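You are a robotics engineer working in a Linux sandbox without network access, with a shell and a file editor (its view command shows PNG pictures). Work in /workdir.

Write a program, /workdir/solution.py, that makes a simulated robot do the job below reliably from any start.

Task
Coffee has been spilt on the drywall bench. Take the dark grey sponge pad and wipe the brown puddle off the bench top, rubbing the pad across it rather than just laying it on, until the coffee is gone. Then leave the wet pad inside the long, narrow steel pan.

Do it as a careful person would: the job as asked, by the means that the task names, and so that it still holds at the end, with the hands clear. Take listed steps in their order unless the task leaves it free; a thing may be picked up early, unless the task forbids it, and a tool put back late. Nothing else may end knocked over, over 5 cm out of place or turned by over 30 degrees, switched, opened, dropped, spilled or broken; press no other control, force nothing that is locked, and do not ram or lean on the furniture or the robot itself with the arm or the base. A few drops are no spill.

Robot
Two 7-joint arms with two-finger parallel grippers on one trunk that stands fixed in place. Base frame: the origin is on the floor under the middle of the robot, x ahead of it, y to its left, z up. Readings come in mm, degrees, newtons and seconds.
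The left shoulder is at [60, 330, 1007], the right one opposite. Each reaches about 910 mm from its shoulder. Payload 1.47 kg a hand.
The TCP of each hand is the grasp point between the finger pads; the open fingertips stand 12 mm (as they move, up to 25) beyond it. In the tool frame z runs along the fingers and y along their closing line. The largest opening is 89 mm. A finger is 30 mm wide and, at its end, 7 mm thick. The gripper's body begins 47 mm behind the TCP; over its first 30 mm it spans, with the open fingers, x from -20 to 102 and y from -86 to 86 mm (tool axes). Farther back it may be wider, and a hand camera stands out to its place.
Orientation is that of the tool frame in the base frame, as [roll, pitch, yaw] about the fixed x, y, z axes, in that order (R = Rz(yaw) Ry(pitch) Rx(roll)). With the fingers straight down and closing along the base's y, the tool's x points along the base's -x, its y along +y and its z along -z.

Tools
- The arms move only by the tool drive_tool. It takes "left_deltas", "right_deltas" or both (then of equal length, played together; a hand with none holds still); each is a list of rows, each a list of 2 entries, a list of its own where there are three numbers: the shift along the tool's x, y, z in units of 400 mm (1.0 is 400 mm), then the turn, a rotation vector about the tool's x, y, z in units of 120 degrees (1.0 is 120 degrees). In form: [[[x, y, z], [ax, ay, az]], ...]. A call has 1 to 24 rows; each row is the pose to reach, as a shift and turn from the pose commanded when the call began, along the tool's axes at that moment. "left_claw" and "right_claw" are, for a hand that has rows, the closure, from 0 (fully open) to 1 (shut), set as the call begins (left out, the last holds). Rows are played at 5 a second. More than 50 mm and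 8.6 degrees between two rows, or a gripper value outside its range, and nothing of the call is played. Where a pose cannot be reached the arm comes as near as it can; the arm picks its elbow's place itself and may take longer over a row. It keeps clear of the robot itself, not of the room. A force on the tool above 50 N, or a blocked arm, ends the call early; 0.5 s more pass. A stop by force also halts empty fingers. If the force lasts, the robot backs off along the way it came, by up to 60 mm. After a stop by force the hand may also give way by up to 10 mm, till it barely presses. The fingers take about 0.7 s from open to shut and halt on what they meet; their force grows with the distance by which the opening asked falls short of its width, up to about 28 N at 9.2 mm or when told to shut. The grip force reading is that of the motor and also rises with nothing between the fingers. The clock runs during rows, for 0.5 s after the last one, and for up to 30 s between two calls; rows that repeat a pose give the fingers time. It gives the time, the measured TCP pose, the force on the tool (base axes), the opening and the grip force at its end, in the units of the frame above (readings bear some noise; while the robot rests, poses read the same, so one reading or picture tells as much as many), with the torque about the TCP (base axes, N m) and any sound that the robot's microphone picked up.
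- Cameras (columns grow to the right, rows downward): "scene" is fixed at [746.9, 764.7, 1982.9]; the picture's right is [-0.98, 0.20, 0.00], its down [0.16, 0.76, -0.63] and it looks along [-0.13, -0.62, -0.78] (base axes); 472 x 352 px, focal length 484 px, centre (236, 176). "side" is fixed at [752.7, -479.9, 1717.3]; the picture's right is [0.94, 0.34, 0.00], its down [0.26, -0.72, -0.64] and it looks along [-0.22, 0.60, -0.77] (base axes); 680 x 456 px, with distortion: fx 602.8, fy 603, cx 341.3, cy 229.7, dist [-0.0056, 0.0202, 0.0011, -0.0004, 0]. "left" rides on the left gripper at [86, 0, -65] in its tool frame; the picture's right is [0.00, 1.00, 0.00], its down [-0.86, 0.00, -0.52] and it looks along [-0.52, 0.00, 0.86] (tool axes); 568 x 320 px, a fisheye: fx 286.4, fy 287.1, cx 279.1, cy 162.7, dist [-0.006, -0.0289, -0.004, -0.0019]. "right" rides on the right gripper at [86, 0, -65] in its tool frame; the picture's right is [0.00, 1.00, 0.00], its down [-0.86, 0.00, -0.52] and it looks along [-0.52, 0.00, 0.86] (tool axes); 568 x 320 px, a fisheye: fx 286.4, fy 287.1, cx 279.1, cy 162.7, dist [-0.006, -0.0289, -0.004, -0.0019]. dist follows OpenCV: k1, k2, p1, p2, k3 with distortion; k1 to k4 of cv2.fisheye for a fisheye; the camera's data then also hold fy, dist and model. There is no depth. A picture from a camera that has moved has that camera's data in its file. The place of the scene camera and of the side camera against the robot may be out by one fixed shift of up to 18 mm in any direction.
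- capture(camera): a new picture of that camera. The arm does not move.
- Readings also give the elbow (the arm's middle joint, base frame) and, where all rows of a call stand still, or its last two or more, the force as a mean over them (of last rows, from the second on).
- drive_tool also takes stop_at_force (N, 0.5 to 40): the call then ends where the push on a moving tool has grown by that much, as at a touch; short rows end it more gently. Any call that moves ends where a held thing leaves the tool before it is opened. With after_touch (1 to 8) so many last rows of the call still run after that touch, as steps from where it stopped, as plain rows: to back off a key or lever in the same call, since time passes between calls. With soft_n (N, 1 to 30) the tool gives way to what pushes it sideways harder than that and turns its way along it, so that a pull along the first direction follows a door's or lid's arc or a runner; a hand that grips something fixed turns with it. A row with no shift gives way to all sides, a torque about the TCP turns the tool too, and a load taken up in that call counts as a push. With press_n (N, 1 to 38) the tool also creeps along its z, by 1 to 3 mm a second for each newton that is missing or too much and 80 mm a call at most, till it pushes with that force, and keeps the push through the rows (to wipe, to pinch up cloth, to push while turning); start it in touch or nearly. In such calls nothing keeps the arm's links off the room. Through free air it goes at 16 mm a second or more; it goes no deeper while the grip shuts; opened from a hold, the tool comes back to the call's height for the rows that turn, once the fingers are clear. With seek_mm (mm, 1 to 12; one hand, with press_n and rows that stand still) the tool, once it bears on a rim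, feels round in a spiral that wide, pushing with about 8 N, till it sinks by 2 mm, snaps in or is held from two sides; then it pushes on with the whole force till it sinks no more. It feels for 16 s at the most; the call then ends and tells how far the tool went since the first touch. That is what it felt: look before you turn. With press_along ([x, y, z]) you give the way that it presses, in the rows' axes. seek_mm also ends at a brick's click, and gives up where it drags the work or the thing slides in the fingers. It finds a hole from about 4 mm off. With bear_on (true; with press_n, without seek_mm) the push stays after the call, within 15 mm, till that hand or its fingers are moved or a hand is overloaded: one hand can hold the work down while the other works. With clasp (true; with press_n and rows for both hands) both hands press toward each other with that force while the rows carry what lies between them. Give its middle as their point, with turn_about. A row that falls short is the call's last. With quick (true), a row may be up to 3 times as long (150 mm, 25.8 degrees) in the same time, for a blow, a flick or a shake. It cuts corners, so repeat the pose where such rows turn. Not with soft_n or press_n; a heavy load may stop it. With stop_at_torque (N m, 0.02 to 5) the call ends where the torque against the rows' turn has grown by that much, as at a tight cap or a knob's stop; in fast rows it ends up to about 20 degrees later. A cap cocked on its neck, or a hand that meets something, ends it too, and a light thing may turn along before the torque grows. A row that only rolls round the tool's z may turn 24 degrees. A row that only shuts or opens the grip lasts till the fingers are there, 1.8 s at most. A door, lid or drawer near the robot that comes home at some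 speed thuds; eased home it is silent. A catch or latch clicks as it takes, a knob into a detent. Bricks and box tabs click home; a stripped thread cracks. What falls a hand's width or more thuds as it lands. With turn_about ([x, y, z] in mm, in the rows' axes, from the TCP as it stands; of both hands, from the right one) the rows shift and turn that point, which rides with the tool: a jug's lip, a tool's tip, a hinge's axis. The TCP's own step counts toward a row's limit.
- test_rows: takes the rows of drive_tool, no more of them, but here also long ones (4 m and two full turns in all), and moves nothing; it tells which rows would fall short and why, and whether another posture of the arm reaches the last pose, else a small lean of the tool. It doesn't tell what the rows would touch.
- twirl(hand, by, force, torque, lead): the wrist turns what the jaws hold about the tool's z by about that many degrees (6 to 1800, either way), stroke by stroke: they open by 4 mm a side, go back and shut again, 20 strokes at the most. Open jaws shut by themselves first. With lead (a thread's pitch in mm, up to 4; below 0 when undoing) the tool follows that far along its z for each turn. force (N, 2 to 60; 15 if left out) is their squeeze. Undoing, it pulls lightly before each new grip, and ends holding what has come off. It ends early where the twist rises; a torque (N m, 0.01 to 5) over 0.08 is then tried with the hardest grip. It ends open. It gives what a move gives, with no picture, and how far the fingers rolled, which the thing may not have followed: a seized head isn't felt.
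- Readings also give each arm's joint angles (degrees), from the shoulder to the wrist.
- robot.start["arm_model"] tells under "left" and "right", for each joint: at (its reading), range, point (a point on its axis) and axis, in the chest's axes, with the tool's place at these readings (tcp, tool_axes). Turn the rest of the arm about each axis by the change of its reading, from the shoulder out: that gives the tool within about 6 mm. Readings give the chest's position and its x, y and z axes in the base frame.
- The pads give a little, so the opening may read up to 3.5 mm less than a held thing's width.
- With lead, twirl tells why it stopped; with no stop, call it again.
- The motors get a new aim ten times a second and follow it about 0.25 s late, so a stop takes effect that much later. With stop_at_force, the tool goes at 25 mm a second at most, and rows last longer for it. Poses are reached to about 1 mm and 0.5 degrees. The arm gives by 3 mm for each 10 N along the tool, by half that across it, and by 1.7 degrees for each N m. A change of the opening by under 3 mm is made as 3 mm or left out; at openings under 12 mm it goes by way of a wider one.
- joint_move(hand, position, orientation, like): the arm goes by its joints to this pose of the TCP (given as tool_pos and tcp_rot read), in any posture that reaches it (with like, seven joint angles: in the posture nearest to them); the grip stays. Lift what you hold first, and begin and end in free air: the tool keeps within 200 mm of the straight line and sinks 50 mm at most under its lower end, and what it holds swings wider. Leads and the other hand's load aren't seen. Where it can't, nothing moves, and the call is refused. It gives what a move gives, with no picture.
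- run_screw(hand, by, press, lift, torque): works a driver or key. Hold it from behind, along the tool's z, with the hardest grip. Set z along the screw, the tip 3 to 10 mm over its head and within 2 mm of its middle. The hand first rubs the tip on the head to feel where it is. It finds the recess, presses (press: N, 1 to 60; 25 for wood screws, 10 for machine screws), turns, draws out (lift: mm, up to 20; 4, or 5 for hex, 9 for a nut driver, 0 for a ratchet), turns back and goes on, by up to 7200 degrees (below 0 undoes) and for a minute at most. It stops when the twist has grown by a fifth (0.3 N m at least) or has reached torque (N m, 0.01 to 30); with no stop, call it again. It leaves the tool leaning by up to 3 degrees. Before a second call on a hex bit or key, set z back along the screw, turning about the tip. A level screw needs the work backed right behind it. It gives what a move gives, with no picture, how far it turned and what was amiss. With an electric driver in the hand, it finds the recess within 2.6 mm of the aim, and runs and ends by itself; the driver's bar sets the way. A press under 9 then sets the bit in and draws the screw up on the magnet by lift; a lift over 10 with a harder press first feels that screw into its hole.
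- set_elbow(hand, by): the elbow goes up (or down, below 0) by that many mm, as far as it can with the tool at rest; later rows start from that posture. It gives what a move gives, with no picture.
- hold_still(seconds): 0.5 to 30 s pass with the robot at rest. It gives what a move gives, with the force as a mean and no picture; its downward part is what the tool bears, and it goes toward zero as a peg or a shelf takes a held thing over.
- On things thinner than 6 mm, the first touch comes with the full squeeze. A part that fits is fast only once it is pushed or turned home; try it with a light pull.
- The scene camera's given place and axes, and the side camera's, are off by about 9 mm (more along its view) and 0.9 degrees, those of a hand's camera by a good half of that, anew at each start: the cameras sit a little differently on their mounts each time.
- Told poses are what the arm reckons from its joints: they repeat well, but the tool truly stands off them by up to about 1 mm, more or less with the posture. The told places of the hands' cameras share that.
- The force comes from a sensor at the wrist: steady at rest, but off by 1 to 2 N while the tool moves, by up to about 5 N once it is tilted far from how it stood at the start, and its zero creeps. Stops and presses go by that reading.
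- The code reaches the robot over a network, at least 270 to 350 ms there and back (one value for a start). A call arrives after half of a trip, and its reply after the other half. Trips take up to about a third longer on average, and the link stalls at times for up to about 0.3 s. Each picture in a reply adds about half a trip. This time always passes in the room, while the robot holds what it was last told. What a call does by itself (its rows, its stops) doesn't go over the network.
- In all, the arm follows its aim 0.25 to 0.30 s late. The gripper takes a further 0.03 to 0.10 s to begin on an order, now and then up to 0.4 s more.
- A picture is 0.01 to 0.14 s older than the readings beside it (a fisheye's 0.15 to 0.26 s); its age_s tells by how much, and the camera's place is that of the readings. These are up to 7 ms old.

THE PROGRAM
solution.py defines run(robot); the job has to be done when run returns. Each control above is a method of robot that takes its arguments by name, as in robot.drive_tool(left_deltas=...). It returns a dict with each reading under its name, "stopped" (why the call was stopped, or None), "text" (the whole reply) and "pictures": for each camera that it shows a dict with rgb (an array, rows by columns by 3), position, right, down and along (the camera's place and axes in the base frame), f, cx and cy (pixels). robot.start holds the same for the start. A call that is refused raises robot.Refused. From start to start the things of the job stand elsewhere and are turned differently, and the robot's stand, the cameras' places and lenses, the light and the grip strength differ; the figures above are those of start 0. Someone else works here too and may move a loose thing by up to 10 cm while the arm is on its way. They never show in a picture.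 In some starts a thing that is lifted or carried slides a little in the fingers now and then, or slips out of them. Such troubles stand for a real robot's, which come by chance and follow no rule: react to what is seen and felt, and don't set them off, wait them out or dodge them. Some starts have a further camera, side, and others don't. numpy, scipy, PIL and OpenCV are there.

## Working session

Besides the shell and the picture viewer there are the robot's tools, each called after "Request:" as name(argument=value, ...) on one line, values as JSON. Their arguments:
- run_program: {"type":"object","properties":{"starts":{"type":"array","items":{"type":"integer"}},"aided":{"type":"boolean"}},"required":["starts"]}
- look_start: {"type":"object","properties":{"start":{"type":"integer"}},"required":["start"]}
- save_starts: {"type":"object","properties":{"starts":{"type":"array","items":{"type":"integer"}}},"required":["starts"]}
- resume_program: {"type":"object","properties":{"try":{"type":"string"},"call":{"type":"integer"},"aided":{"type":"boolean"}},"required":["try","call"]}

Start 0 reads:
time: 0.0
left_tool_pos: [357.7, 159.3, 1217.3]
left_tcp_rot: [-180.0, 0.0, 180.0]
left_wrist_force: [0.0, 0.0, 0.0]
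left_torque: [0.0, 0.0, 0.0]
left_width: 88.9
left_grasp_force: 0.1
left_joint angles: [69.5, -22.1, -27.3, 93.6, -10.3, 106.0, -138.9]
left_elbow: [59.2, 400.9, 1295.9]
right_tool_pos: [345.4, -183.7, 1204.3]
right_tcp_rot: [-180.0, 0.0, -179.9]
right_wrist_force: [0.0, 0.0, 0.0]
right_torque: [0.0, 0.0, 0.0]
right_width: 88.9
right_grasp_force: 0.0
right_joint angles: [65.9, -27.6, -24.7, 100.0, -11.5, 105.1, -139.4]
right_elbow: [42.0, -424.0, 1288.9]
chest position: [-0.0, -0.0, 1007.1]
chest axes: [[1.0, 0.0, 0.0], [0.0, 1.0, 0.0], [0.0, 0.0, 1.0]]
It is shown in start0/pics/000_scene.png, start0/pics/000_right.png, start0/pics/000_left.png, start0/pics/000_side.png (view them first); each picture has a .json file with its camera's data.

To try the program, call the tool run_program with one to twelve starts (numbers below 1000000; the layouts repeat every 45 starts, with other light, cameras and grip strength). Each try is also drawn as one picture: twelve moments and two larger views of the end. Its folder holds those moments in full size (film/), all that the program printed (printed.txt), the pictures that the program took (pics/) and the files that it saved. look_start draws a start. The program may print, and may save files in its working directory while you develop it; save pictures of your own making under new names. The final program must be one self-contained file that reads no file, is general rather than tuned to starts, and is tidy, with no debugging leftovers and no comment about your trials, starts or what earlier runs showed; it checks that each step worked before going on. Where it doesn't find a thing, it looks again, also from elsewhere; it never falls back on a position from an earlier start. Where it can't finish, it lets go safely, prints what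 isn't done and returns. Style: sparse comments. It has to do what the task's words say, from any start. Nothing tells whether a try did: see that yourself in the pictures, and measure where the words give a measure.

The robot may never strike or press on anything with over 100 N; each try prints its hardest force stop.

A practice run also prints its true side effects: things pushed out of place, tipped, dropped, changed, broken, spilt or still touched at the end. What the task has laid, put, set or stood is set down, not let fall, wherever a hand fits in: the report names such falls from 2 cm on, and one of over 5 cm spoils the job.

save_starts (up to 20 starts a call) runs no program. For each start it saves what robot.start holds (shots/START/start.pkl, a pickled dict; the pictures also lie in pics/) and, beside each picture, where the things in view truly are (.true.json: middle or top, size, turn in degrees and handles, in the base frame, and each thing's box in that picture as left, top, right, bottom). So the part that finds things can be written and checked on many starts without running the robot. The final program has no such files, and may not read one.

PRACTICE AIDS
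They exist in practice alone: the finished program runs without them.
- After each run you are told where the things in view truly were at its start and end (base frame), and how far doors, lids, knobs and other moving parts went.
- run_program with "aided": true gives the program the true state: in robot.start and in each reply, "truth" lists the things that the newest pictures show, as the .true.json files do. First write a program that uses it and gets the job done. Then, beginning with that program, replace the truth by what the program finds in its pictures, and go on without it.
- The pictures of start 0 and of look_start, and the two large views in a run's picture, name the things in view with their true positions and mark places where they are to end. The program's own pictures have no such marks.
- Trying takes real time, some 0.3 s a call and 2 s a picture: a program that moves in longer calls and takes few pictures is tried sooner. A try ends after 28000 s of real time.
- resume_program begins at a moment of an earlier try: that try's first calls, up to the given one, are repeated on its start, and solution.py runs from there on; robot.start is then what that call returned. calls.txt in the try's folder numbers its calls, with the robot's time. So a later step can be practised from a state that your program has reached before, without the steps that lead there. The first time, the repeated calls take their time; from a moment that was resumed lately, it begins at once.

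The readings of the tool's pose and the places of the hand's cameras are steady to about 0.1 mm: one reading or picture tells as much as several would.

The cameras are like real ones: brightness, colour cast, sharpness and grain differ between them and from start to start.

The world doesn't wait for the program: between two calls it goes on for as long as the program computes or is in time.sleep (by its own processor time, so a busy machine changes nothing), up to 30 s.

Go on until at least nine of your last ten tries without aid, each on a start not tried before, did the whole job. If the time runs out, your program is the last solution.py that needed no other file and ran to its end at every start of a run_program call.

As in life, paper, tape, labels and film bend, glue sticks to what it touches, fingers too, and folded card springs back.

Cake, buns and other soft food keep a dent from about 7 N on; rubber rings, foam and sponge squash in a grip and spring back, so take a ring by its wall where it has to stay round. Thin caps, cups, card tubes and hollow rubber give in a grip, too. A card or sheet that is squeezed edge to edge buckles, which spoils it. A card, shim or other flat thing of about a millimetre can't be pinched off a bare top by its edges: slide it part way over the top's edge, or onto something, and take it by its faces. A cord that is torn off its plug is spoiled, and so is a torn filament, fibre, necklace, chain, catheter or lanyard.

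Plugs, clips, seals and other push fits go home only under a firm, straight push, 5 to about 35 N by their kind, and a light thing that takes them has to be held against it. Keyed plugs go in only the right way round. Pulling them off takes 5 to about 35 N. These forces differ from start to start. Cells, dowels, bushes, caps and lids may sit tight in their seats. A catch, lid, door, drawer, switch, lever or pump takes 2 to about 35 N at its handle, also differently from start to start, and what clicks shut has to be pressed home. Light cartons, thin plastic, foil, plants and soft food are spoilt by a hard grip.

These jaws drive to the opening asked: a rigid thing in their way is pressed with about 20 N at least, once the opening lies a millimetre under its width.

```bash
cd /workdir; ls -laR . | head -50; cat start0/pics/*.json; nproc; python3 -V
```

```text
.:
total 16
drwxr-xr-x  4 agent agent 4096 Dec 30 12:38 .
drwxr-xr-x 22 root  root  4096 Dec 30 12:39 ..
drwxr-xr-x  2 agent agent 4096 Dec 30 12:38 pics
drwxr-xr-x  3 agent agent 4096 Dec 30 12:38 start0

./pics:
total 8
drwxr-xr-x 2 agent agent 4096 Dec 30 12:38 .
drwxr-xr-x 4 agent agent 4096 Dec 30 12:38 ..

./start0:
total 12
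drwxr-xr-x 3 agent agent 4096 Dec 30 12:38 .
drwxr-xr-x 4 agent agent 4096 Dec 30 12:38 ..
drwxr-xr-x 2 agent agent 4096 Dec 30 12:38 pics

./start0/pics:
total 1264
drwxr-xr-x 2 agent agent   4096 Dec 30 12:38 .
drwxr-xr-x 3 agent agent   4096 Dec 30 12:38 ..
-rw-r--r-- 1 agent agent    267 Jan  1  1970 000_left.json
-rw-r--r-- 1 agent agent 247014 Jan  1  1970 000_left.png
-rw-r--r-- 1 agent agent    269 Jan  1  1970 000_right.json
-rw-r--r-- 1 agent agent 268450 Jan  1  1970 000_right.png
-rw-r--r-- 1 agent agent    195 Jan  1  1970 000_scene.json
-rw-r--r-- 1 agent agent 304296 Jan  1  1970 000_scene.png
-rw-r--r-- 1 agent agent    273 Jan  1  1970 000_side.json
-rw-r--r-- 1 agent agent 438323 Jan  1  1970 000_side.png
{"position": [271.3, 160.1, 1282.1], "right": [-0.0006, 1.0, 0.0014], "down": [0.856, -0.0001, 0.517], "along": [0.517, 0.0015, -0.856], "f": 286.4, "cx": 279.1, "cy": 162.7, "fy": 287.1, "dist": [-0.006, -0.0289, -0.004, -0.0019], "model": "fisheye", "age_s": 0.224}{"position": [259.4, -183.6, 1268.7], "right": [-0.0018, 1.0, 0.0016], "down": [0.8566, 0.0007, 0.516], "along": [0.516, 0.0022, -0.8566], "f": 286.4, "cx": 279.1, "cy": 162.7, "fy": 287.1, "dist": [-0.006, -0.0289, -0.004, -0.0019], "model": "fisheye", "age_s": 0.248}{"position": [746.9, 764.7, 1982.9], "right": [-0.9794, 0.202, 0.0], "down": [0.1568, 0.7605, -0.6301], "along": [-0.1273, -0.6171, -0.7765], "f": 483.6, "cx": 236.0, "cy": 176.0, "age_s": 0.081}{"position": [752.7, -479.9, 1717.3], "right": [0.939, 0.3439, 0.0], "down": [0.2645, -0.722, -0.6393], "along": [-0.2199, 0.6003, -0.7689], "f": 602.8, "cx": 341.3, "cy": 229.7, "fy": 603.0, "dist": [-0.0056, 0.0202, 0.0011, -0.0004, 0], "model": "radial", "age_s": 0.099}2
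Python 3.13.15
```

View /workdir/start0/pics/000_scene.png

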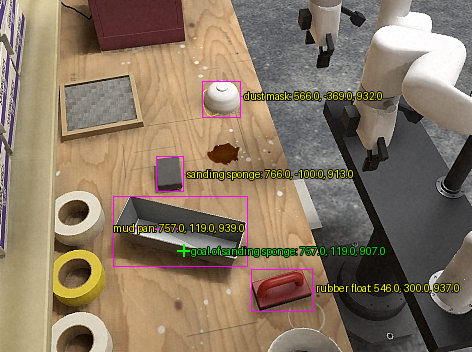

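View /workdir/start0/pics/000_side.png

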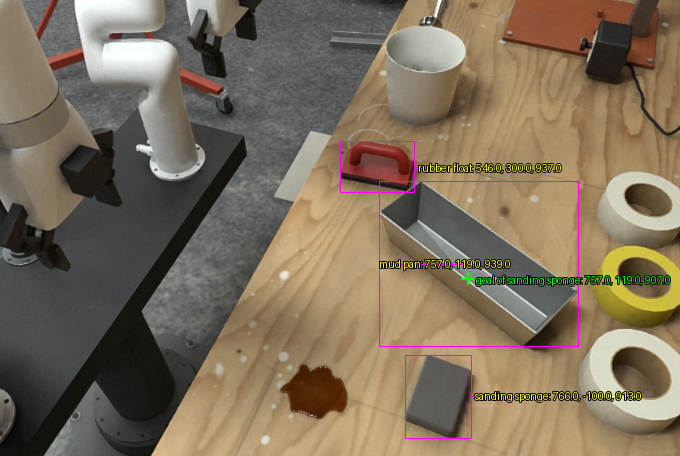

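View /workdir/start0/pics/000_left.png

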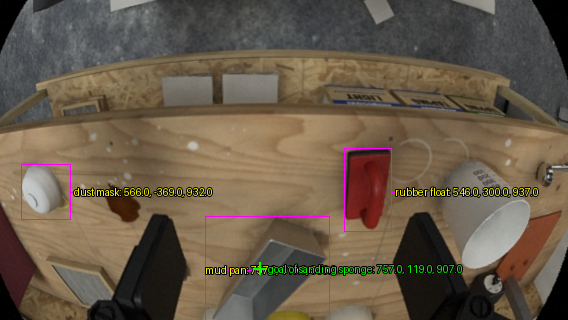

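View /workdir/start0/pics/000_right.png

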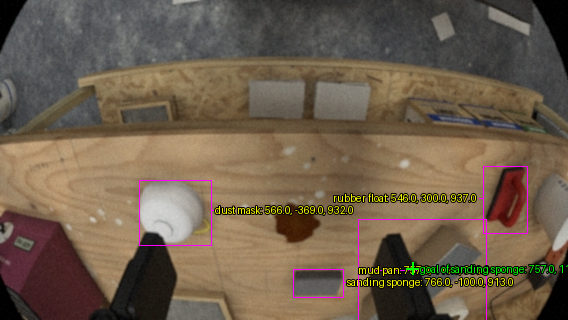

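Request:
save_starts(starts=[0,1,2,3,4,5,6,7,8,9,10,11,12,13,14,15,16,17,18,19])

```text
shots/0: start.pkl, pics/000_scene.true.json, pics/000_right.true.json, pics/000_left.true.json, pics/000_side.true.json
shots/1: start.pkl, pics/000_scene.true.json, pics/000_right.true.json, pics/000_left.true.json, pics/000_side.true.json
shots/2: start.pkl, pics/000_scene.true.json, pics/000_right.true.json, pics/000_left.true.json, pics/000_side.true.json
shots/3: start.pkl, pics/000_scene.true.json, pics/000_right.true.json, pics/000_left.true.json, pics/000_side.true.json
shots/4: start.pkl, pics/000_scene.true.json, pics/000_right.true.json, pics/000_left.true.json, pics/000_side.true.json
shots/5: start.pkl, pics/000_scene.true.json, pics/000_right.true.json, pics/000_left.true.json, pics/000_side.true.json
shots/6: start.pkl, pics/000_scene.true.json, pics/000_right.true.json, pics/000_left.true.json, pics/000_side.true.json
shots/7: start.pkl, pics/000_scene.true.json, pics/000_right.true.json, pics/000_left.true.json, pics/000_side.true.json
shots/8: start.pkl, pics/000_scene.true.json, pics/000_right.true.json, pics/000_left.true.json, pics/000_side.true.json
shots/9: start.pkl, pics/000_scene.true.json, pics/000_right.true.json, pics/000_left.true.json, pics/000_side.true.json
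shots/10: start.pkl, pics/000_scene.true.json, pics/000_right.true.json, pics/000_left.true.json, pics/000_side.true.json
shots/11: start.pkl, pics/000_scene.true.json, pics/000_right.true.json, pics/000_left.true.json, pics/000_side.true.json
shots/12: start.pkl, pics/000_scene.true.json, pics/000_right.true.json, pics/000_left.true.json, pics/000_side.true.json
shots/13: start.pkl, pics/000_scene.true.json, pics/000_right.true.json, pics/000_left.true.json, pics/000_side.true.json
shots/14: start.pkl, pics/000_scene.true.json, pics/000_right.true.json, pics/000_left.true.json, pics/000_side.true.json
shots/15: start.pkl, pics/000_scene.true.json, pics/000_right.true.json, pics/000_left.true.json, pics/000_side.true.json
shots/16: start.pkl, pics/000_scene.true.json, pics/000_right.true.json, pics/000_left.true.json, pics/000_side.true.json
shots/17: start.pkl, pics/000_scene.true.json, pics/000_right.true.json, pics/000_left.true.json, pics/000_side.true.json
shots/18: start.pkl, pics/000_scene.true.json, pics/000_right.true.json, pics/000_left.true.json, pics/000_side.true.json
shots/19: start.pkl, pics/000_scene.true.json, pics/000_right.true.json, pics/000_left.true.json, pics/000_side.true.json
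```

```bash
cd /workdir; ls -R shots/0 shots/1; cat shots/0/pics/*.true.json; python3 -c "
import pickle
s=pickle.load(open('shots/0/start.pkl','rb'))
for k,v in s.items():
    if k=='pictures':
        for c,p in v.items(): print(c,{a:(b if a!='rgb' else b.shape) for a,b in p.items()})
    else: print(k,repr(v))
"
```

```text
shots/0:
pics
start.pkl

shots/0/pics:
000_left.json
000_left.png
000_left.true.json
000_right.json
000_right.png
000_right.true.json
000_scene.json
000_scene.png
000_scene.true.json
000_side.json
000_side.png
000_side.true.json

shots/1:
pics
start.pkl

shots/1/pics:
000_left.json
000_left.png
000_left.true.json
000_right.json
000_right.png
000_right.true.json
000_scene.json
000_scene.png
000_scene.true.json
000_side.json
000_side.png
000_side.true.json
{"time_s": 0.0, "things": [{"name": "sanding sponge", "centre": [766.0, -100.0, 913.0], "corners": [[736.0, -50.0, 912.0], [732.0, -147.0, 915.0], [796.0, -150.0, 915.0], [800.0, -53.0, 915.0]], "top_z": 926.0}, {"name": "mud pan", "centre": [757.0, 119.0, 939.0], "size": [310.0, 105.0, 78.0], "yaw": 153.0, "tilt": 0, "foot_top_z": [900.0, 978.0], "box": [205, 216, 329, 329]}, {"name": "rubber float", "centre": [546.0, 300.0, 937.0], "size": [130.0, 68.0, 75.0], "yaw": 5.0, "tilt": 0, "foot_top_z": [900.0, 975.0], "box": [344, 148, 391, 231]}, {"name": "dust mask", "centre": [566.0, -369.0, 932.0], "size": [122.0, 116.0, 63.0], "yaw": -90.0, "tilt": 0, "foot_top_z": [900.0, 963.0], "box": [21, 164, 70, 219]}]}{"time_s": 0.0, "things": [{"name": "sanding sponge", "centre": [766.0, -100.0, 913.0], "corners": [[736.0, -50.0, 912.0], [732.0, -147.0, 915.0], [796.0, -150.0, 915.0], [800.0, -53.0, 915.0]], "top_z": 926.0, "box": [293, 269, 343, 297]}, {"name": "mud pan", "centre": [757.0, 119.0, 939.0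], "size": [310.0, 105.0, 78.0], "yaw": 153.0, "tilt": 0, "foot_top_z": [900.0, 978.0], "box": [358, 219, 486, 332]}, {"name": "rubber float", "centre": [546.0, 300.0, 937.0], "size": [130.0, 68.0, 75.0], "yaw": 5.0, "tilt": 0, "foot_top_z": [900.0, 975.0], "box": [483, 166, 527, 233]}, {"name": "dust mask", "centre": [566.0, -369.0, 932.0], "size": [122.0, 116.0, 63.0], "yaw": -90.0, "tilt": 0, "foot_top_z": [900.0, 963.0], "box": [139, 180, 211, 245]}]}{"time_s": 0.0, "things": [{"name": "sanding sponge", "centre": [766.0, -100.0, 913.0], "corners": [[736.0, -50.0, 912.0], [732.0, -147.0, 915.0], [796.0, -150.0, 915.0], [800.0, -53.0, 915.0]], "top_z": 926.0, "box": [156, 156, 183, 191]}, {"name": "mud pan", "centre": [757.0, 119.0, 939.0], "size": [310.0, 105.0, 78.0], "yaw": 153.0, "tilt": 0, "foot_top_z": [900.0, 978.0], "box": [113, 196, 247, 266]}, {"name": "rubber float", "centre": [546.0, 300.0, 937.0], "size": [130.0, 68.0, 75.0], "yaw": 5.0, "tilt": 0, "foot_top_z": [900.0, 975.0], "box": [251, 269, 312, 311]}, {"name": "dust mask", "centre": [566.0, -369.0, 932.0], "size": [122.0, 116.0, 63.0], "yaw": -90.0, "tilt": 0, "foot_top_z": [900.0, 963.0], "box": [202, 81, 240, 117]}]}{"time_s": 0.0, "things": [{"name": "sanding sponge", "centre": [766.0, -100.0, 913.0], "corners": [[736.0, -50.0, 912.0], [732.0, -147.0, 915.0], [796.0, -150.0, 915.0], [800.0, -53.0, 915.0]], "top_z": 926.0, "box": [405, 355, 471, 438]}, {"name": "mud pan", "centre": [757.0, 119.0, 939.0], "size": [310.0, 105.0, 78.0], "yaw": 153.0, "tilt": 0, "foot_top_z": [900.0, 978.0], "box": [379, 181, 578, 346]}, {"name": "rubber float", "centre": [546.0, 300.0, 937.0], "size": [130.0, 68.0, 75.0], "yaw": 5.0, "tilt": 0, "foot_top_z": [900.0, 975.0], "box": [340, 141, 414, 192]}, {"name": "dust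 mask", "centre": [566.0, -369.0, 932.0], "size": [122.0, 116.0, 63.0], "yaw": -90.0, "tilt": 0, "foot_top_z": [900.0, 963.0]}]}stopped None
text 'time: 0.0\nleft_tool_pos: [357.7, 159.3, 1217.3]\nleft_tcp_rot: [-180.0, 0.0, 180.0]\nleft_wrist_force: [0.0, 0.0, 0.0]\nleft_torque: [0.0, 0.0, 0.0]\nleft_width: 88.9\nleft_grasp_force: 0.1\nleft_joint angles: [69.5, -22.1, -27.3, 93.6, -10.3, 106.0, -138.9]\nleft_elbow: [59.2, 400.9, 1295.9]\nright_tool_pos: [345.4, -183.7, 1204.3]\nright_tcp_rot: [-180.0, 0.0, -179.9]\nright_wrist_force: [0.0, 0.0, 0.0]\nright_torque: [0.0, 0.0, 0.0]\nright_width: 88.9\nright_grasp_force: 0.0\nright_joint angles: [65.9, -27.6, -24.7, 100.0, -11.5, 105.1, -139.4]\nright_elbow: [42.0, -424.0, 1288.9]\nchest position: [-0.0, -0.0, 1007.1]\nchest axes: [[1.0, 0.0, 0.0], [0.0, 1.0, 0.0], [0.0, 0.0, 1.0]]'
time 0.0
left_tool_pos [357.7, 159.3, 1217.3]
left_tcp_rot [-180.0, 0.0, 180.0]
left_wrist_force [0.0, 0.0, 0.0]
left_torque [0.0, 0.0, 0.0]
left_width 88.9
left_grasp_force 0.1
left_joint angles [69.5, -22.1, -27.3, 93.6, -10.3, 106.0, -138.9]
left_elbow [59.2, 400.9, 1295.9]
right_tool_pos [345.4, -183.7, 1204.3]
right_tcp_rot [-180.0, 0.0, -179.9]
right_wrist_force [0.0, 0.0, 0.0]
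right_torque [0.0, 0.0, 0.0]
right_width 88.9
right_grasp_force 0.0
right_joint angles [65.9, -27.6, -24.7, 100.0, -11.5, 105.1, -139.4]
right_elbow [42.0, -424.0, 1288.9]
chest position [-0.0, -0.0, 1007.1]
chest axes [[1.0, 0.0, 0.0], [0.0, 1.0, 0.0], [0.0, 0.0, 1.0]]
scene {'position': array([ 746.9,  764.7, 1982.9]), 'right': array([-0.9794,  0.202 ,  0.    ]), 'down': array([ 0.1568,  0.7605, -0.6301]), 'along': array([-0.1273, -0.6171, -0.7765]), 'f': 483.6, 'cx': 236.0, 'cy': 176.0, 'age_s': 0.081, 'rgb': (352, 472, 3)}
right {'position': array([ 259.4, -183.6, 1268.7]), 'right': array([-0.0018,  1.    ,  0.0016]), 'down': array([8.566e-01, 7.000e-04, 5.160e-01]), 'along': array([ 0.516 ,  0.0022, -0.8566]), 'f': 286.4, 'cx': 279.1, 'cy': 162.7, 'fy': 287.1, 'dist': array([-0.006 , -0.0289, -0.004 , -0.0019]), 'model': 'fisheye', 'age_s': 0.248, 'rgb': (320, 568, 3)}
left {'position': array([ 271.3,  160.1, 1282.1]), 'right': array([-6.0e-04,  1.0e+00,  1.4e-03]), 'down': array([ 8.56e-01, -1.00e-04,  5.17e-01]), 'along': array([ 0.517 ,  0.0015, -0.856 ]), 'f': 286.4, 'cx': 279.1, 'cy': 162.7, 'fy': 287.1, 'dist': array([-0.006 , -0.0289, -0.004 , -0.0019]), 'model': 'fisheye', 'age_s': 0.224, 'rgb': (320, 568, 3)}
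side {'position': array([ 752.7, -479.9, 1717.3]), 'right': array([0.939 , 0.3439, 0.    ]), 'down': array([ 0.2645, -0.722 , -0.6393]), 'along': array([-0.2199,  0.6003, -0.7689]), 'f': 602.8, 'cx': 341.3, 'cy': 229.7, 'fy': 603.0, 'dist': array([-0.0056,  0.0202,  0.0011, -0.0004,  0.    ]), 'model': 'radial', 'age_s': 0.099, 'rgb': (456, 680, 3)}
arm_model {'left': {'at': [69.5, -22.14, -27.25, 93.56, -10.35, 106.03, -138.91], 'range': [[-175.0, 175.0], [-116.0, 118.0], [-175.0, 175.0], [-3.0, 181.0], [-175.0, 175.0], [-95.0, 178.0], [-175.0, 175.0]], 'point': [[60.0, 330.0, 0.0], [60.0, 330.0, 0.0], [21.3, 433.4, 271.4], [59.0, 401.4, 289.0], [300.2, 209.4, 457.1], [300.2, 209.4, 457.1], [357.6, 159.4, 360.1]], 'axis': [[0.0, 0.0, -1.0], [0.9367, 0.3502, 0.0], [0.132, -0.353, -0.9262], [0.6841, 0.7086, -0.1726], [-0.7241, 0.6317, -0.2769], [0.6574, 0.7536, 0.0], [-0.0005, 0.0004, 1.0]], 'slides': [False, False, False, False, False, False, False], 'tcp': [357.6, 159.3, 210.3], 'tool_axes': [[-1.0, 0.0001, -0.0005], [0.0001, 1.0, -0.0004], [0.0005, -0.0004, -1.0]]}, 'right': {'at': [65.89, -27.57, -24.7, 100.0, -11.54, 105.11, -139.4], 'range': [[-175.0, 175.0], [-116.0, 118.0], [-175.0, 175.0], [-3.0, 181.0], [-175.0, 175.0], [-95.0, 178.0], [-175.0, 175.0]], 'point': [[60.0, -330.0, 0.0], [60.0, -330.0, 0.0], [4.6, -453.8, 259.7], [41.9, -424.1, 281.8], [287.9, -233.3, 444.2], [287.9, -233.3, 444.2], [345.5, -183.8, 347.2]], 'axis': [[0.0, 0.0, 1.0], [-0.9128, 0.4084, 0.0], [-0.189, -0.4224, 0.8865], [-0.678, 0.7092, 0.1934], [0.7324, 0.6292, 0.2602], [-0.6517, 0.7584, 0.0003], [-0.0005, -0.0001, -1.0]], 'slides': [False, False, False, False, False, False, False], 'tcp': [345.4, -183.8, 197.4], 'tool_axes': [[-1.0, -0.0012, 0.0005], [-0.0012, 1.0, -0.0001], [-0.0005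, -0.0001, -1.0]]}}
```

```bash
cd /workdir; mkdir -p dev; cat > dev/summ.py <<'E'
import pickle,json,glob,sys,os
import numpy as np
for i in sorted(int(os.path.basename(d)) for d in glob.glob('shots/*')):
    s=pickle.load(open(f'shots/{i}/start.pkl','rb'))
    T={}
    for f in glob.glob(f'shots/{i}/pics/*.true.json'):
        for t in json.load(open(f))['things']: T[t['name']]=t
    print(i,{c:p['rgb'].shape[:2] for c,p in s['pictures'].items()},'chest',s['chest position'],'L',s['left_tool_pos'],s['left_tcp_rot'],'R',s['right_tool_pos'],s['right_tcp_rot'], s['pictures']['scene']['position'])
    for n,t in T.items():
        if 'corners' in t:
            c=np.array(t['corners']); e1=c[1]-c[0]; e2=c[2]-c[1]
            print('   ',n,t['centre'],round(np.linalg.norm(e1)),round(np.linalg.norm(e2)),'yaw',round(np.degrees(np.arctan2(e1[1],e1[0]))),t['top_z'])
        else: print('   ',n,{k:v for k,v in t.items() if k not in('name','box')})
E
python3 dev/summ.py
python3 - <<'E'
import cv2,numpy as np,pickle
ims=[]
for i in range(20):
    s=pickle.load(open(f'/workdir/shots/{i}/start.pkl','rb'))
    im=s['pictures']['scene']['rgb'][:,:,::-1]
    im=cv2.resize(im,(480,int(480*im.shape[0]/im.shape[1])))
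    o=np.zeros((370,480,3),np.uint8); o[:im.shape[0]]=im[:370]
    cv2.putText(o,str(i),(5,25),0,0.9,(0,255,0),2); ims.append(o)
for k in range(2):
    g=ims[k*12:(k+1)*12]
    while len(g)<12: g.append(np.zeros_like(ims[0]))
    cv2.imwrite(f'/workdir/dev/m{k}.png',np.vstack([np.hstack(g[r*4:r*4+4]) for r in range(3)]))
E
```

```text
0 {'scene': (352, 472), 'right': (320, 568), 'left': (320, 568), 'side': (456, 680)} chest [-0.0, -0.0, 1007.1] L [357.7, 159.3, 1217.3] [-180.0, 0.0, 180.0] R [345.4, -183.7, 1204.3] [-180.0, 0.0, -179.9] [ 746.9  764.7 1982.9]
    sanding sponge [766.0, -100.0, 913.0] 97 64 yaw -92 926.0
    mud pan {'centre': [757.0, 119.0, 939.0], 'size': [310.0, 105.0, 78.0], 'yaw': 153.0, 'tilt': 0, 'foot_top_z': [900.0, 978.0]}
    rubber float {'centre': [546.0, 300.0, 937.0], 'size': [130.0, 68.0, 75.0], 'yaw': 5.0, 'tilt': 0, 'foot_top_z': [900.0, 975.0]}
    dust mask {'centre': [566.0, -369.0, 932.0], 'size': [122.0, 116.0, 63.0], 'yaw': -90.0, 'tilt': 0, 'foot_top_z': [900.0, 963.0]}
1 {'scene': (352, 472), 'right': (320, 568), 'left': (320, 568), 'side': (456, 680)} chest [0.2, 0.0, 1007.1] L [306.5, 92.6, 1258.6] [-180.0, 0.0, -180.0] R [362.0, -149.0, 1249.2] [179.9, 0.1, -179.9] [ 782.1  536.  1766.3]
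    sanding sponge [766.0, -150.0, 913.0] 97 64 yaw -92 926.0
    mud pan {'centre': [754.0, 181.0, 939.0], 'size': [310.0, 105.0, 78.0], 'yaw': -71.0, 'tilt': 0, 'foot_top_z': [900.0, 978.0]}
    rubber float {'centre': [546.0, 250.0, 937.0], 'size': [130.0, 68.0, 75.0], 'yaw': 5.0, 'tilt': 0, 'foot_top_z': [900.0, 975.0]}
2 {'scene': (352, 472), 'right': (320, 568), 'left': (320, 568), 'side': (456, 680)} chest [0.1, 0.0, 1007.1] L [360.4, 151.7, 1219.0] [180.0, 0.1, 180.0] R [368.5, -131.8, 1195.5] [-180.0, 0.0, -179.9] [ 864.  -312.2 1748.3]
    sanding sponge [816.0, -100.0, 913.0] 97 64 yaw -92 926.0
    mud pan {'centre': [781.0, 184.0, 939.0], 'size': [310.0, 105.0, 78.0], 'yaw': 103.0, 'tilt': 0, 'foot_top_z': [900.0, 978.0]}
    rubber float {'centre': [596.0, 300.0, 937.0], 'size': [130.0, 68.0, 75.0], 'yaw': 5.0, 'tilt': 0, 'foot_top_z': [900.0, 975.0]}
    dust mask {'centre': [562.0, -400.0, 932.0], 'size': [122.0, 116.0, 63.0], 'yaw': -90.0, 'tilt': 0, 'foot_top_z': [900.0, 963.0]}
3 {'scene': (352, 472), 'right': (320, 568), 'left': (320, 568), 'side': (456, 680)} chest [0.1, -0.0, 1007.0] L [313.5, 66.1, 1279.2] [180.0, 0.0, 180.0] R [312.4, -236.6, 1250.4] [-180.0, 0.0, 180.0] [ 621.  -726.7 1468.3]
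    sanding sponge [766.0, -150.0, 913.0] 97 64 yaw -92 926.0
    mud pan {'centre': [593.0, -17.0, 939.0], 'size': [310.0, 105.0, 78.0], 'yaw': -170.0, 'tilt': 0, 'foot_top_z': [900.0, 978.0]}
4 {'scene': (352, 472), 'right': (320, 568), 'left': (320, 568), 'side': (456, 680)} chest [0.0, 0.3, 1006.9] L [383.1, 81.1, 1215.0] [-180.0, 0.0, 180.0] R [340.9, -193.3, 1225.3] [-180.0, 0.0, 180.0] [ 883.2  442.8 1794.3]
    sanding sponge [816.0, -200.0, 913.0] 97 64 yaw -92 926.0
    mud pan {'centre': [831.0, 110.0, 939.0], 'size': [310.0, 105.0, 78.0], 'yaw': 119.0, 'tilt': 0, 'foot_top_z': [900.0, 978.0]}
    rubber float {'centre': [596.0, 200.0, 937.0], 'size': [130.0, 68.0, 75.0], 'yaw': 5.0, 'tilt': 0, 'foot_top_z': [900.0, 975.0]}
5 {'scene': (352, 472), 'right': (320, 568), 'left': (320, 568), 'side': (456, 680)} chest [-0.1, 0.0, 1007.0] L [311.4, 75.6, 1282.6] [180.0, 0.0, 179.9] R [343.5, -187.7, 1205.2] [180.0, 0.0, -180.0] [ 801.7  611.3 1561.9]
    sanding sponge [766.0, -200.0, 913.0] 97 64 yaw -92 926.0
    mud pan {'centre': [760.0, 90.0, 939.0], 'size': [310.0, 105.0, 78.0], 'yaw': 91.0, 'tilt': 0, 'foot_top_z': [900.0, 978.0]}
    rubber float {'centre': [546.0, 200.0, 937.0], 'size': [130.0, 68.0, 75.0], 'yaw': 5.0, 'tilt': 0, 'foot_top_z': [900.0, 975.0]}
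    dust mask {'centre': [523.0, -500.0, 932.0], 'size': [122.0, 116.0, 63.0], 'yaw': -90.0, 'tilt': 0, 'foot_top_z': [900.0, 963.0]}
6 {'scene': (352, 472), 'right': (320, 568), 'left': (320, 568), 'side': (456, 680)} chest [-0.1, -0.0, 1007.0] L [309.2, 83.5, 1248.8] [180.0, 0.0, -180.0] R [350.4, -173.9, 1212.6] [-180.0, -0.1, -180.0] [ 802.8  553.3 1685.2]
    sanding sponge [766.0, -100.0, 913.0] 97 64 yaw -92 926.0
    mud pan {'centre': [754.0, 126.0, 939.0], 'size': [310.0, 105.0, 78.0], 'yaw': -101.0, 'tilt': 0, 'foot_top_z': [900.0, 978.0]}
7 {'scene': (352, 472), 'right': (320, 568), 'left': (320, 568), 'side': (456, 680)} chest [0.1, 0.1, 1006.8] L [381.4, 88.5, 1198.3] [-180.0, 0.1, -179.9] R [276.5, -161.3, 1291.4] [179.9, -0.1, 179.9] [ 863.5 -651.8 1960.7]
    sanding sponge [766.0, -150.0, 913.0] 97 64 yaw -92 926.0
    mud pan {'centre': [586.0, 20.0, 939.0], 'size': [310.0, 105.0, 78.0], 'yaw': 24.0, 'tilt': 0, 'foot_top_z': [900.0, 978.0]}
    rubber float {'centre': [546.0, 250.0, 937.0], 'size': [130.0, 68.0, 75.0], 'yaw': 5.0, 'tilt': 0, 'foot_top_z': [900.0, 975.0]}
8 {'scene': (352, 472), 'right': (320, 568), 'left': (320, 568), 'side': (456, 680)} chest [0.0, -0.3, 1006.9] L [317.7, 40.9, 1169.8] [-180.0, 0.1, 179.9] R [332.5, -207.3, 1256.7] [-180.0, 0.0, 179.9] [ 941.7  214.6 1734.5]
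    sanding sponge [816.0, -150.0, 913.0] 97 64 yaw -92 926.0
    mud pan {'centre': [531.0, 0.0, 939.0], 'size': [310.0, 105.0, 78.0], 'yaw': -86.0, 'tilt': 0, 'foot_top_z': [900.0, 978.0]}
    rubber float {'centre': [596.0, 250.0, 937.0], 'size': [130.0, 68.0, 75.0], 'yaw': 5.0, 'tilt': 0, 'foot_top_z': [900.0, 975.0]}
    dust mask {'centre': [521.0, -450.0, 932.0], 'size': [122.0, 116.0, 63.0], 'yaw': -90.0, 'tilt': 0, 'foot_top_z': [900.0, 963.0]}
9 {'scene': (352, 472), 'right': (320, 568), 'left': (320, 568), 'side': (456, 680)} chest [0.1, -0.2, 1007.0] L [366.8, 137.0, 1194.4] [179.9, -0.1, -180.0] R [328.8, -212.3, 1245.6] [179.9, 0.1, 179.9] [ 720.4  632.9 1482.3]
    sanding sponge [766.0, -150.0, 913.0] 97 64 yaw -92 926.0
    mud pan {'centre': [690.0, 68.0, 939.0], 'size': [310.0, 105.0, 78.0], 'yaw': -165.0, 'tilt': 0, 'foot_top_z': [900.0, 978.0]}
    rubber float {'centre': [546.0, 250.0, 937.0], 'size': [130.0, 68.0, 75.0], 'yaw': 5.0, 'tilt': 0, 'foot_top_z': [900.0, 975.0]}
10 {'scene': (352, 472), 'right': (320, 568), 'left': (320, 568), 'side': (456, 680)} chest [0.1, -0.1, 1007.0] L [355.5, 165.9, 1204.0] [-179.9, -0.1, -179.9] R [340.1, -193.5, 1263.9] [180.0, 0.2, -180.0] [ 715.6  593.6 1770.2]
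    sanding sponge [766.0, -150.0, 913.0] 97 64 yaw -92 926.0
    mud pan {'centre': [729.0, 270.0, 939.0], 'size': [310.0, 105.0, 78.0], 'yaw': 86.0, 'tilt': 0, 'foot_top_z': [900.0, 978.0]}
    rubber float {'centre': [546.0, 250.0, 937.0], 'size': [130.0, 68.0, 75.0], 'yaw': 5.0, 'tilt': 0, 'foot_top_z': [900.0, 975.0]}
    joint compound tub {'centre': [566.0, 470.0, 970.0], 'size': [156.0, 152.0, 140.0], 'yaw': -90.0, 'tilt': 0, 'foot_top_z': [900.0, 1040.0]}
11 {'scene': (352, 472), 'right': (320, 568), 'left': (320, 568), 'side': (456, 680)} chest [-0.0, -0.0, 1006.8] L [379.8, 93.4, 1229.1] [180.0, -0.1, 179.9] R [364.1, -145.5, 1200.9] [-180.0, 0.0, -180.0] [ 667.9  716.7 1572.8]
    sanding sponge [766.0, -150.0, 913.0] 97 64 yaw -92 926.0
    mud pan {'centre': [736.0, 181.0, 939.0], 'size': [310.0, 105.0, 78.0], 'yaw': -98.0, 'tilt': 0, 'foot_top_z': [900.0, 978.0]}
    rubber float {'centre': [546.0, 250.0, 937.0], 'size': [130.0, 68.0, 75.0], 'yaw': 5.0, 'tilt': 0, 'foot_top_z': [900.0, 975.0]}
12 {'scene': (352, 472), 'right': (320, 568), 'left': (320, 568), 'side': (456, 680)} chest [0.1, -0.0, 1007.0] L [378.9, 102.1, 1191.4] [-179.9, 0.1, 179.9] R [323.8, -220.7, 1209.6] [-180.0, 0.0, -180.0] [ 894.8 -484.1 1624.7]
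    sanding sponge [766.0, -150.0, 913.0] 97 64 yaw -92 926.0
    mud pan {'centre': [743.0, 121.0, 939.0], 'size': [310.0, 105.0, 78.0], 'yaw': -81.0, 'tilt': 0, 'foot_top_z': [900.0, 978.0]}
    rubber float {'centre': [546.0, 250.0, 937.0], 'size': [130.0, 68.0, 75.0], 'yaw': 5.0, 'tilt': 0, 'foot_top_z': [900.0, 975.0]}
13 {'scene': (352, 472), 'right': (320, 568), 'left': (320, 568), 'side': (456, 680)} chest [-0.0, -0.2, 1007.0] L [359.3, 154.9, 1224.5] [180.0, 0.0, -180.0] R [341.6, -191.5, 1213.8] [180.0, 0.0, 180.0] [ 846.2 -717.6 1945.1]
    sanding sponge [766.0, -150.0, 913.0] 97 64 yaw -92 926.0
    mud pan {'centre': [770.0, 242.0, 939.0], 'size': [310.0, 105.0, 78.0], 'yaw': 111.0, 'tilt': 0, 'foot_top_z': [900.0, 978.0]}
    rubber float {'centre': [546.0, 250.0, 937.0], 'size': [130.0, 68.0, 75.0], 'yaw': 5.0, 'tilt': 0, 'foot_top_z': [900.0, 975.0]}
14 {'scene': (352, 472), 'right': (320, 568), 'left': (320, 568), 'side': (456, 680)} chest [-0.1, -0.1, 1006.9] L [361.6, 151.1, 1227.6] [180.0, 0.0, -180.0] R [350.9, -173.6, 1255.3] [180.0, 0.1, -179.9] [ 729.   652.5 1729.4]
    sanding sponge [816.0, -100.0, 913.0] 97 64 yaw -92 926.0
    mud pan {'centre': [850.0, 209.0, 939.0], 'size': [310.0, 105.0, 78.0], 'yaw': -85.0, 'tilt': 0, 'foot_top_z': [900.0, 978.0]}
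    rubber float {'centre': [596.0, 300.0, 937.0], 'size': [130.0, 68.0, 75.0], 'yaw': 5.0, 'tilt': 0, 'foot_top_z': [900.0, 975.0]}
15 {'scene': (352, 472), 'right': (320, 568), 'left': (320, 568), 'side': (456, 680)} chest [0.1, 0.1, 1007.0] L [308.2, 86.8, 1282.2] [-180.0, 0.0, 180.0] R [362.1, -149.3, 1194.0] [-180.0, 0.1, 179.9] [ 717.2 -469.5 1707. ]
    sanding sponge [766.0, -100.0, 913.0] 97 64 yaw -92 926.0
    mud pan {'centre': [830.0, 147.0, 939.0], 'size': [310.0, 105.0, 78.0], 'yaw': -98.0, 'tilt': 0, 'foot_top_z': [900.0, 978.0]}
    dust mask {'centre': [566.0, -350.0, 932.0], 'size': [122.0, 116.0, 63.0], 'yaw': -90.0, 'tilt': 0, 'foot_top_z': [900.0, 963.0]}
16 {'scene': (352, 472), 'right': (320, 568), 'left': (320, 568), 'side': (456, 680)} chest [0.0, 0.2, 1007.0] L [365.0, 140.7, 1245.1] [-180.0, 0.0, 180.0] R [361.5, -151.3, 1195.3] [180.0, -0.1, 179.8] [ 786.7  971.2 1657.6]
    sanding sponge [766.0, -100.0, 913.0] 97 64 yaw -92 926.0
    mud pan {'centre': [709.0, 109.0, 939.0], 'size': [310.0, 105.0, 78.0], 'yaw': -13.0, 'tilt': 0, 'foot_top_z': [900.0, 978.0]}
    rubber float {'centre': [546.0, 300.0, 937.0], 'size': [130.0, 68.0, 75.0], 'yaw': 5.0, 'tilt': 0, 'foot_top_z': [900.0, 975.0]}
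17 {'scene': (352, 472), 'right': (320, 568), 'left': (320, 568), 'side': (456, 680)} chest [0.1, -0.1, 1006.9] L [315.5, 56.7, 1227.1] [180.0, 0.0, -180.0] R [306.3, -244.1, 1250.5] [180.0, 0.0, -180.0] [ 757.6  436.2 1606.6]
    sanding sponge [766.0, -200.0, 913.0] 97 64 yaw -92 926.0
    mud pan {'centre': [631.0, 2.0, 939.0], 'size': [310.0, 105.0, 78.0], 'yaw': -14.0, 'tilt': 0, 'foot_top_z': [900.0, 978.0]}
    rubber float {'centre': [546.0, 200.0, 937.0], 'size': [130.0, 68.0, 75.0], 'yaw': 5.0, 'tilt': 0, 'foot_top_z': [900.0, 975.0]}
18 {'scene': (352, 472), 'right': (320, 568), 'left': (320, 568), 'side': (456, 680)} chest [0.1, 0.1, 1007.0] L [305.5, 97.3, 1276.3] [-180.0, 0.1, 180.0] R [350.8, -174.6, 1258.1] [180.0, 0.0, 179.9] [ 853.5 -371.5 1746.5]
    sanding sponge [766.0, -100.0, 913.0] 97 64 yaw -92 926.0
    mud pan {'centre': [808.0, 118.0, 939.0], 'size': [310.0, 105.0, 78.0], 'yaw': -96.0, 'tilt': 0, 'foot_top_z': [900.0, 978.0]}
    dust mask {'centre': [488.0, -400.0, 932.0], 'size': [122.0, 116.0, 63.0], 'yaw': -90.0, 'tilt': 0, 'foot_top_z': [900.0, 963.0]}
19 {'scene': (352, 472), 'right': (320, 568), 'left': (320, 568), 'side': (456, 680)} chest [0.1, 0.2, 1007.0] L [287.8, 140.2, 1297.2] [-179.9, 0.0, 180.0] R [370.5, -127.7, 1218.0] [-180.0, 0.0, 179.9] [ 626.2 -579.9 1526.3]
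    sanding sponge [766.0, -100.0, 913.0] 97 64 yaw -92 926.0
    mud pan {'centre': [718.0, 194.0, 939.0], 'size': [310.0, 105.0, 78.0], 'yaw': 100.0, 'tilt': 0, 'foot_top_z': [900.0, 978.0]}
    dust mask {'centre': [566.0, -342.0, 932.0], 'size': [122.0, 116.0, 63.0], 'yaw': -90.0, 'tilt': 0, 'foot_top_z': [900.0, 963.0]}
```

View /workdir/dev/m0.png

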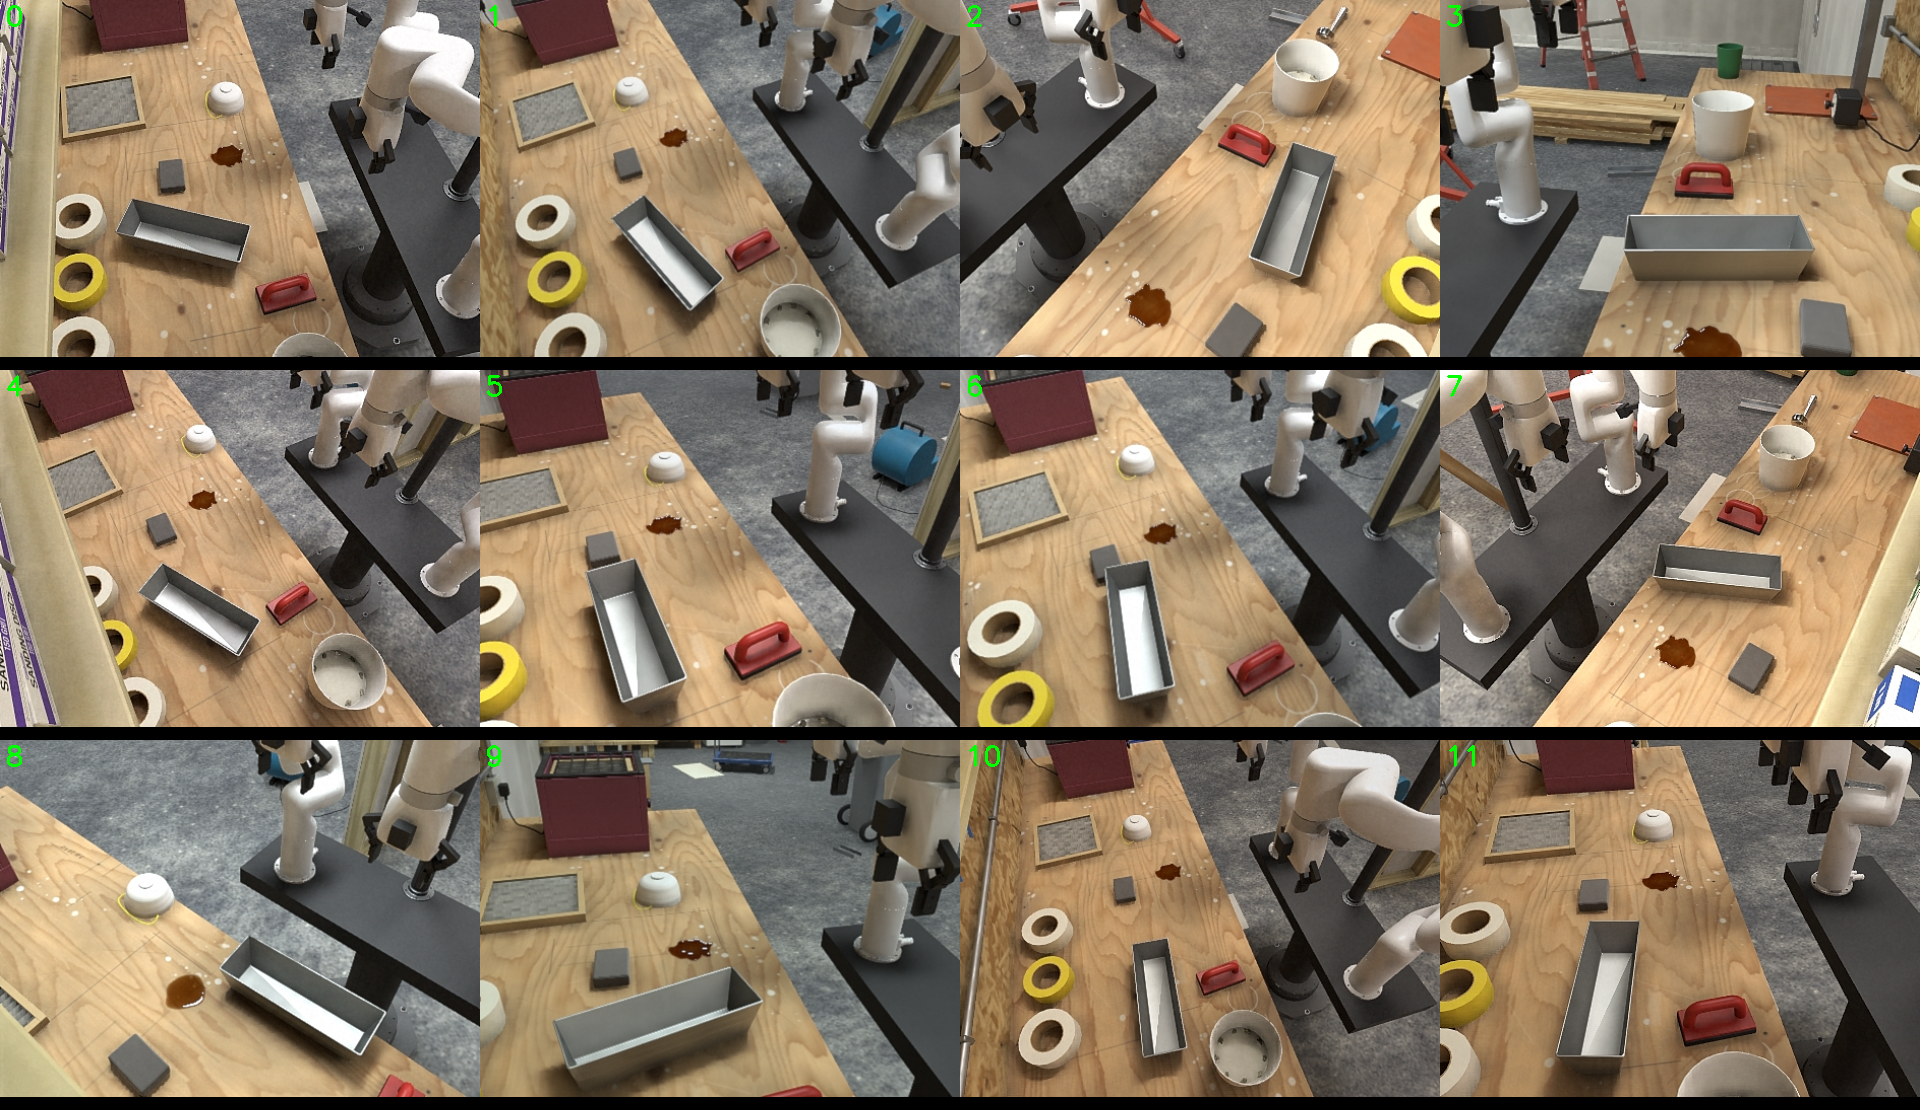

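View /workdir/dev/m1.png

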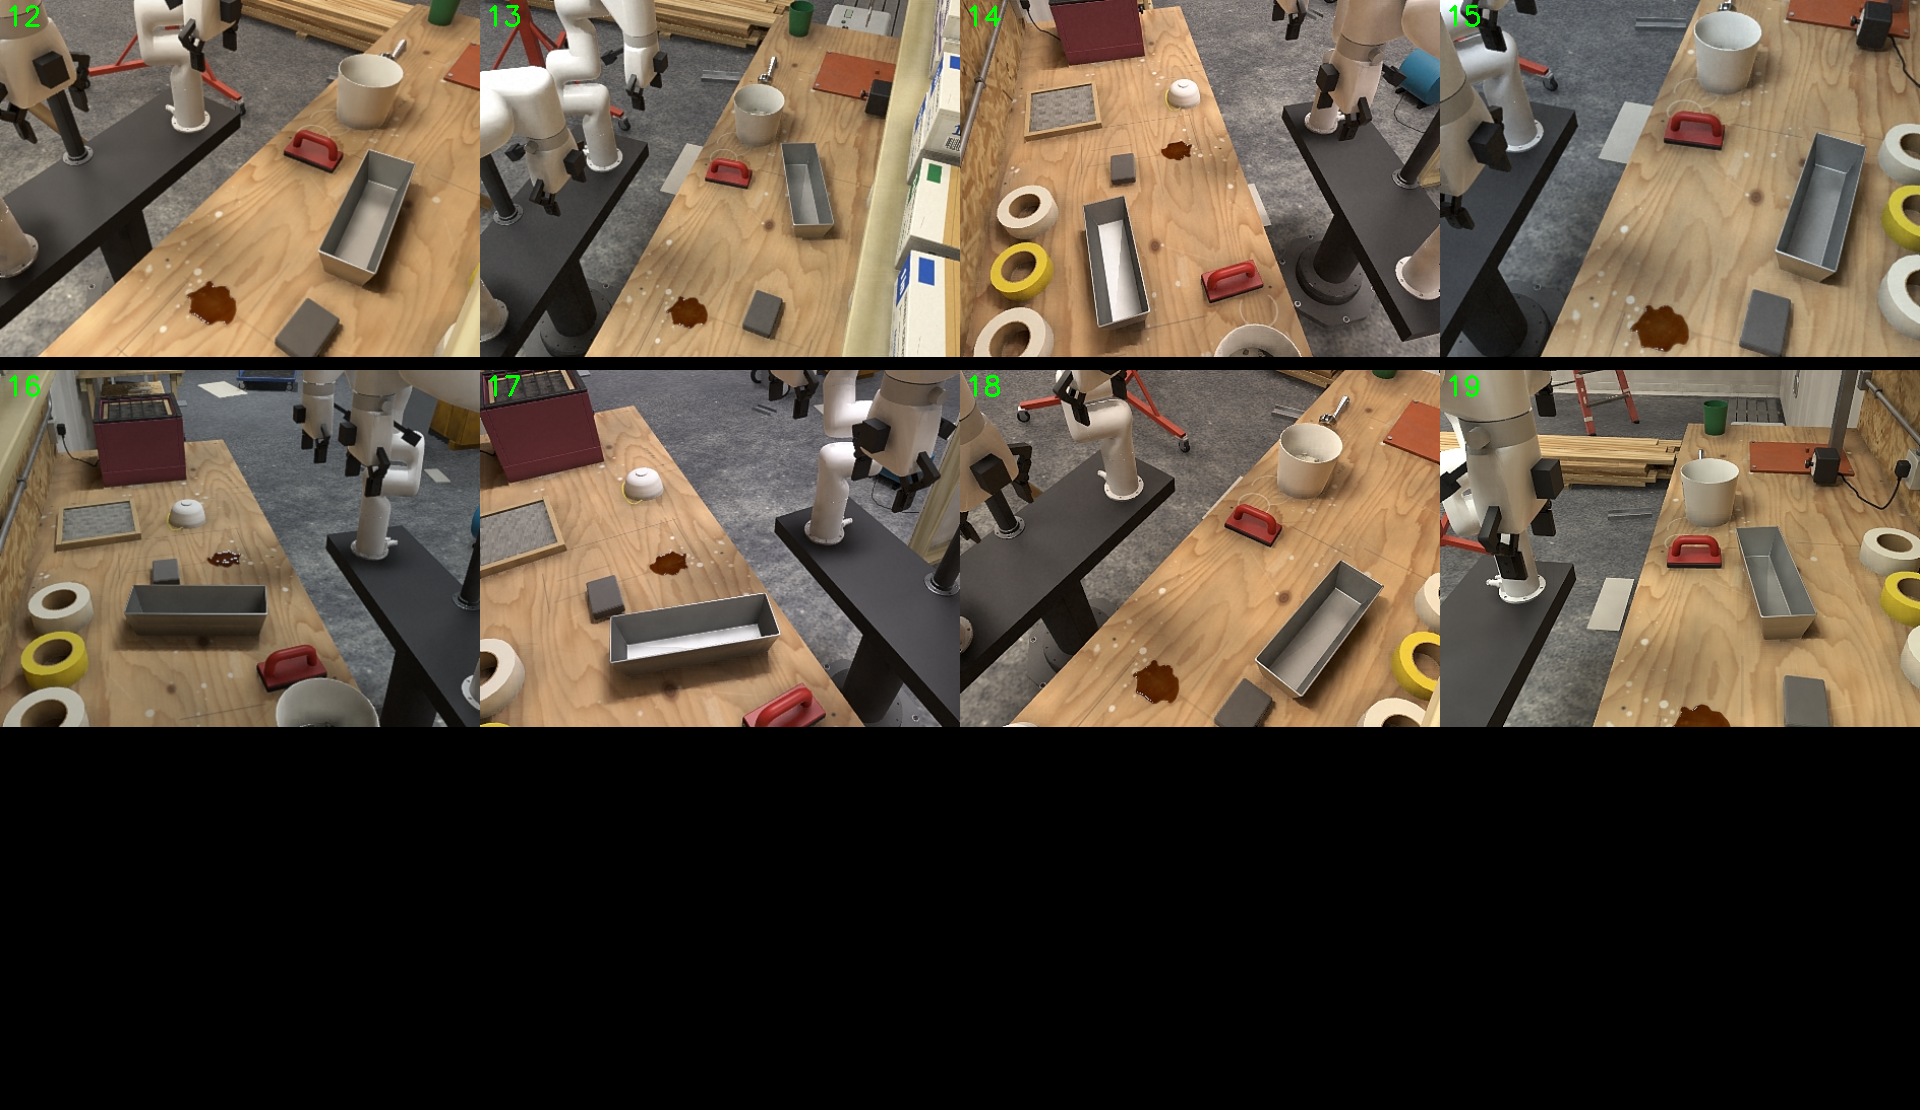

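```bash
cd /workdir; python3 - <<'E'
import cv2,numpy as np,pickle
ims=[]
for i in range(20):
    s=pickle.load(open(f'/workdir/shots/{i}/start.pkl','rb'))
    im=s['pictures']['side']['rgb'][:,:,::-1]
    im=cv2.resize(im,(640,int(640*im.shape[0]/im.shape[1])))
    o=im.copy()
    cv2.putText(o,str(i),(5,25),0,0.9,(0,255,0),2); ims.append(o)
cv2.imwrite(f'/workdir/dev/m0.png',np.vstack([np.hstack(ims[r*3:r*3+3]) for r in range(3)]))
ims=[]
for i in range(12):
    s=pickle.load(open(f'/workdir/shots/{i}/start.pkl','rb'))
    o=s['pictures']['right']['rgb'][:,:,::-1].copy()
    cv2.putText(o,str(i),(5,25),0,0.9,(0,255,0),2); ims.append(o)
cv2.imwrite(f'/workdir/dev/m1.png',np.vstack([np.hstack(ims[r*3:r*3+3]) for r in range(4)]))
E
```

```text
(no output)
```

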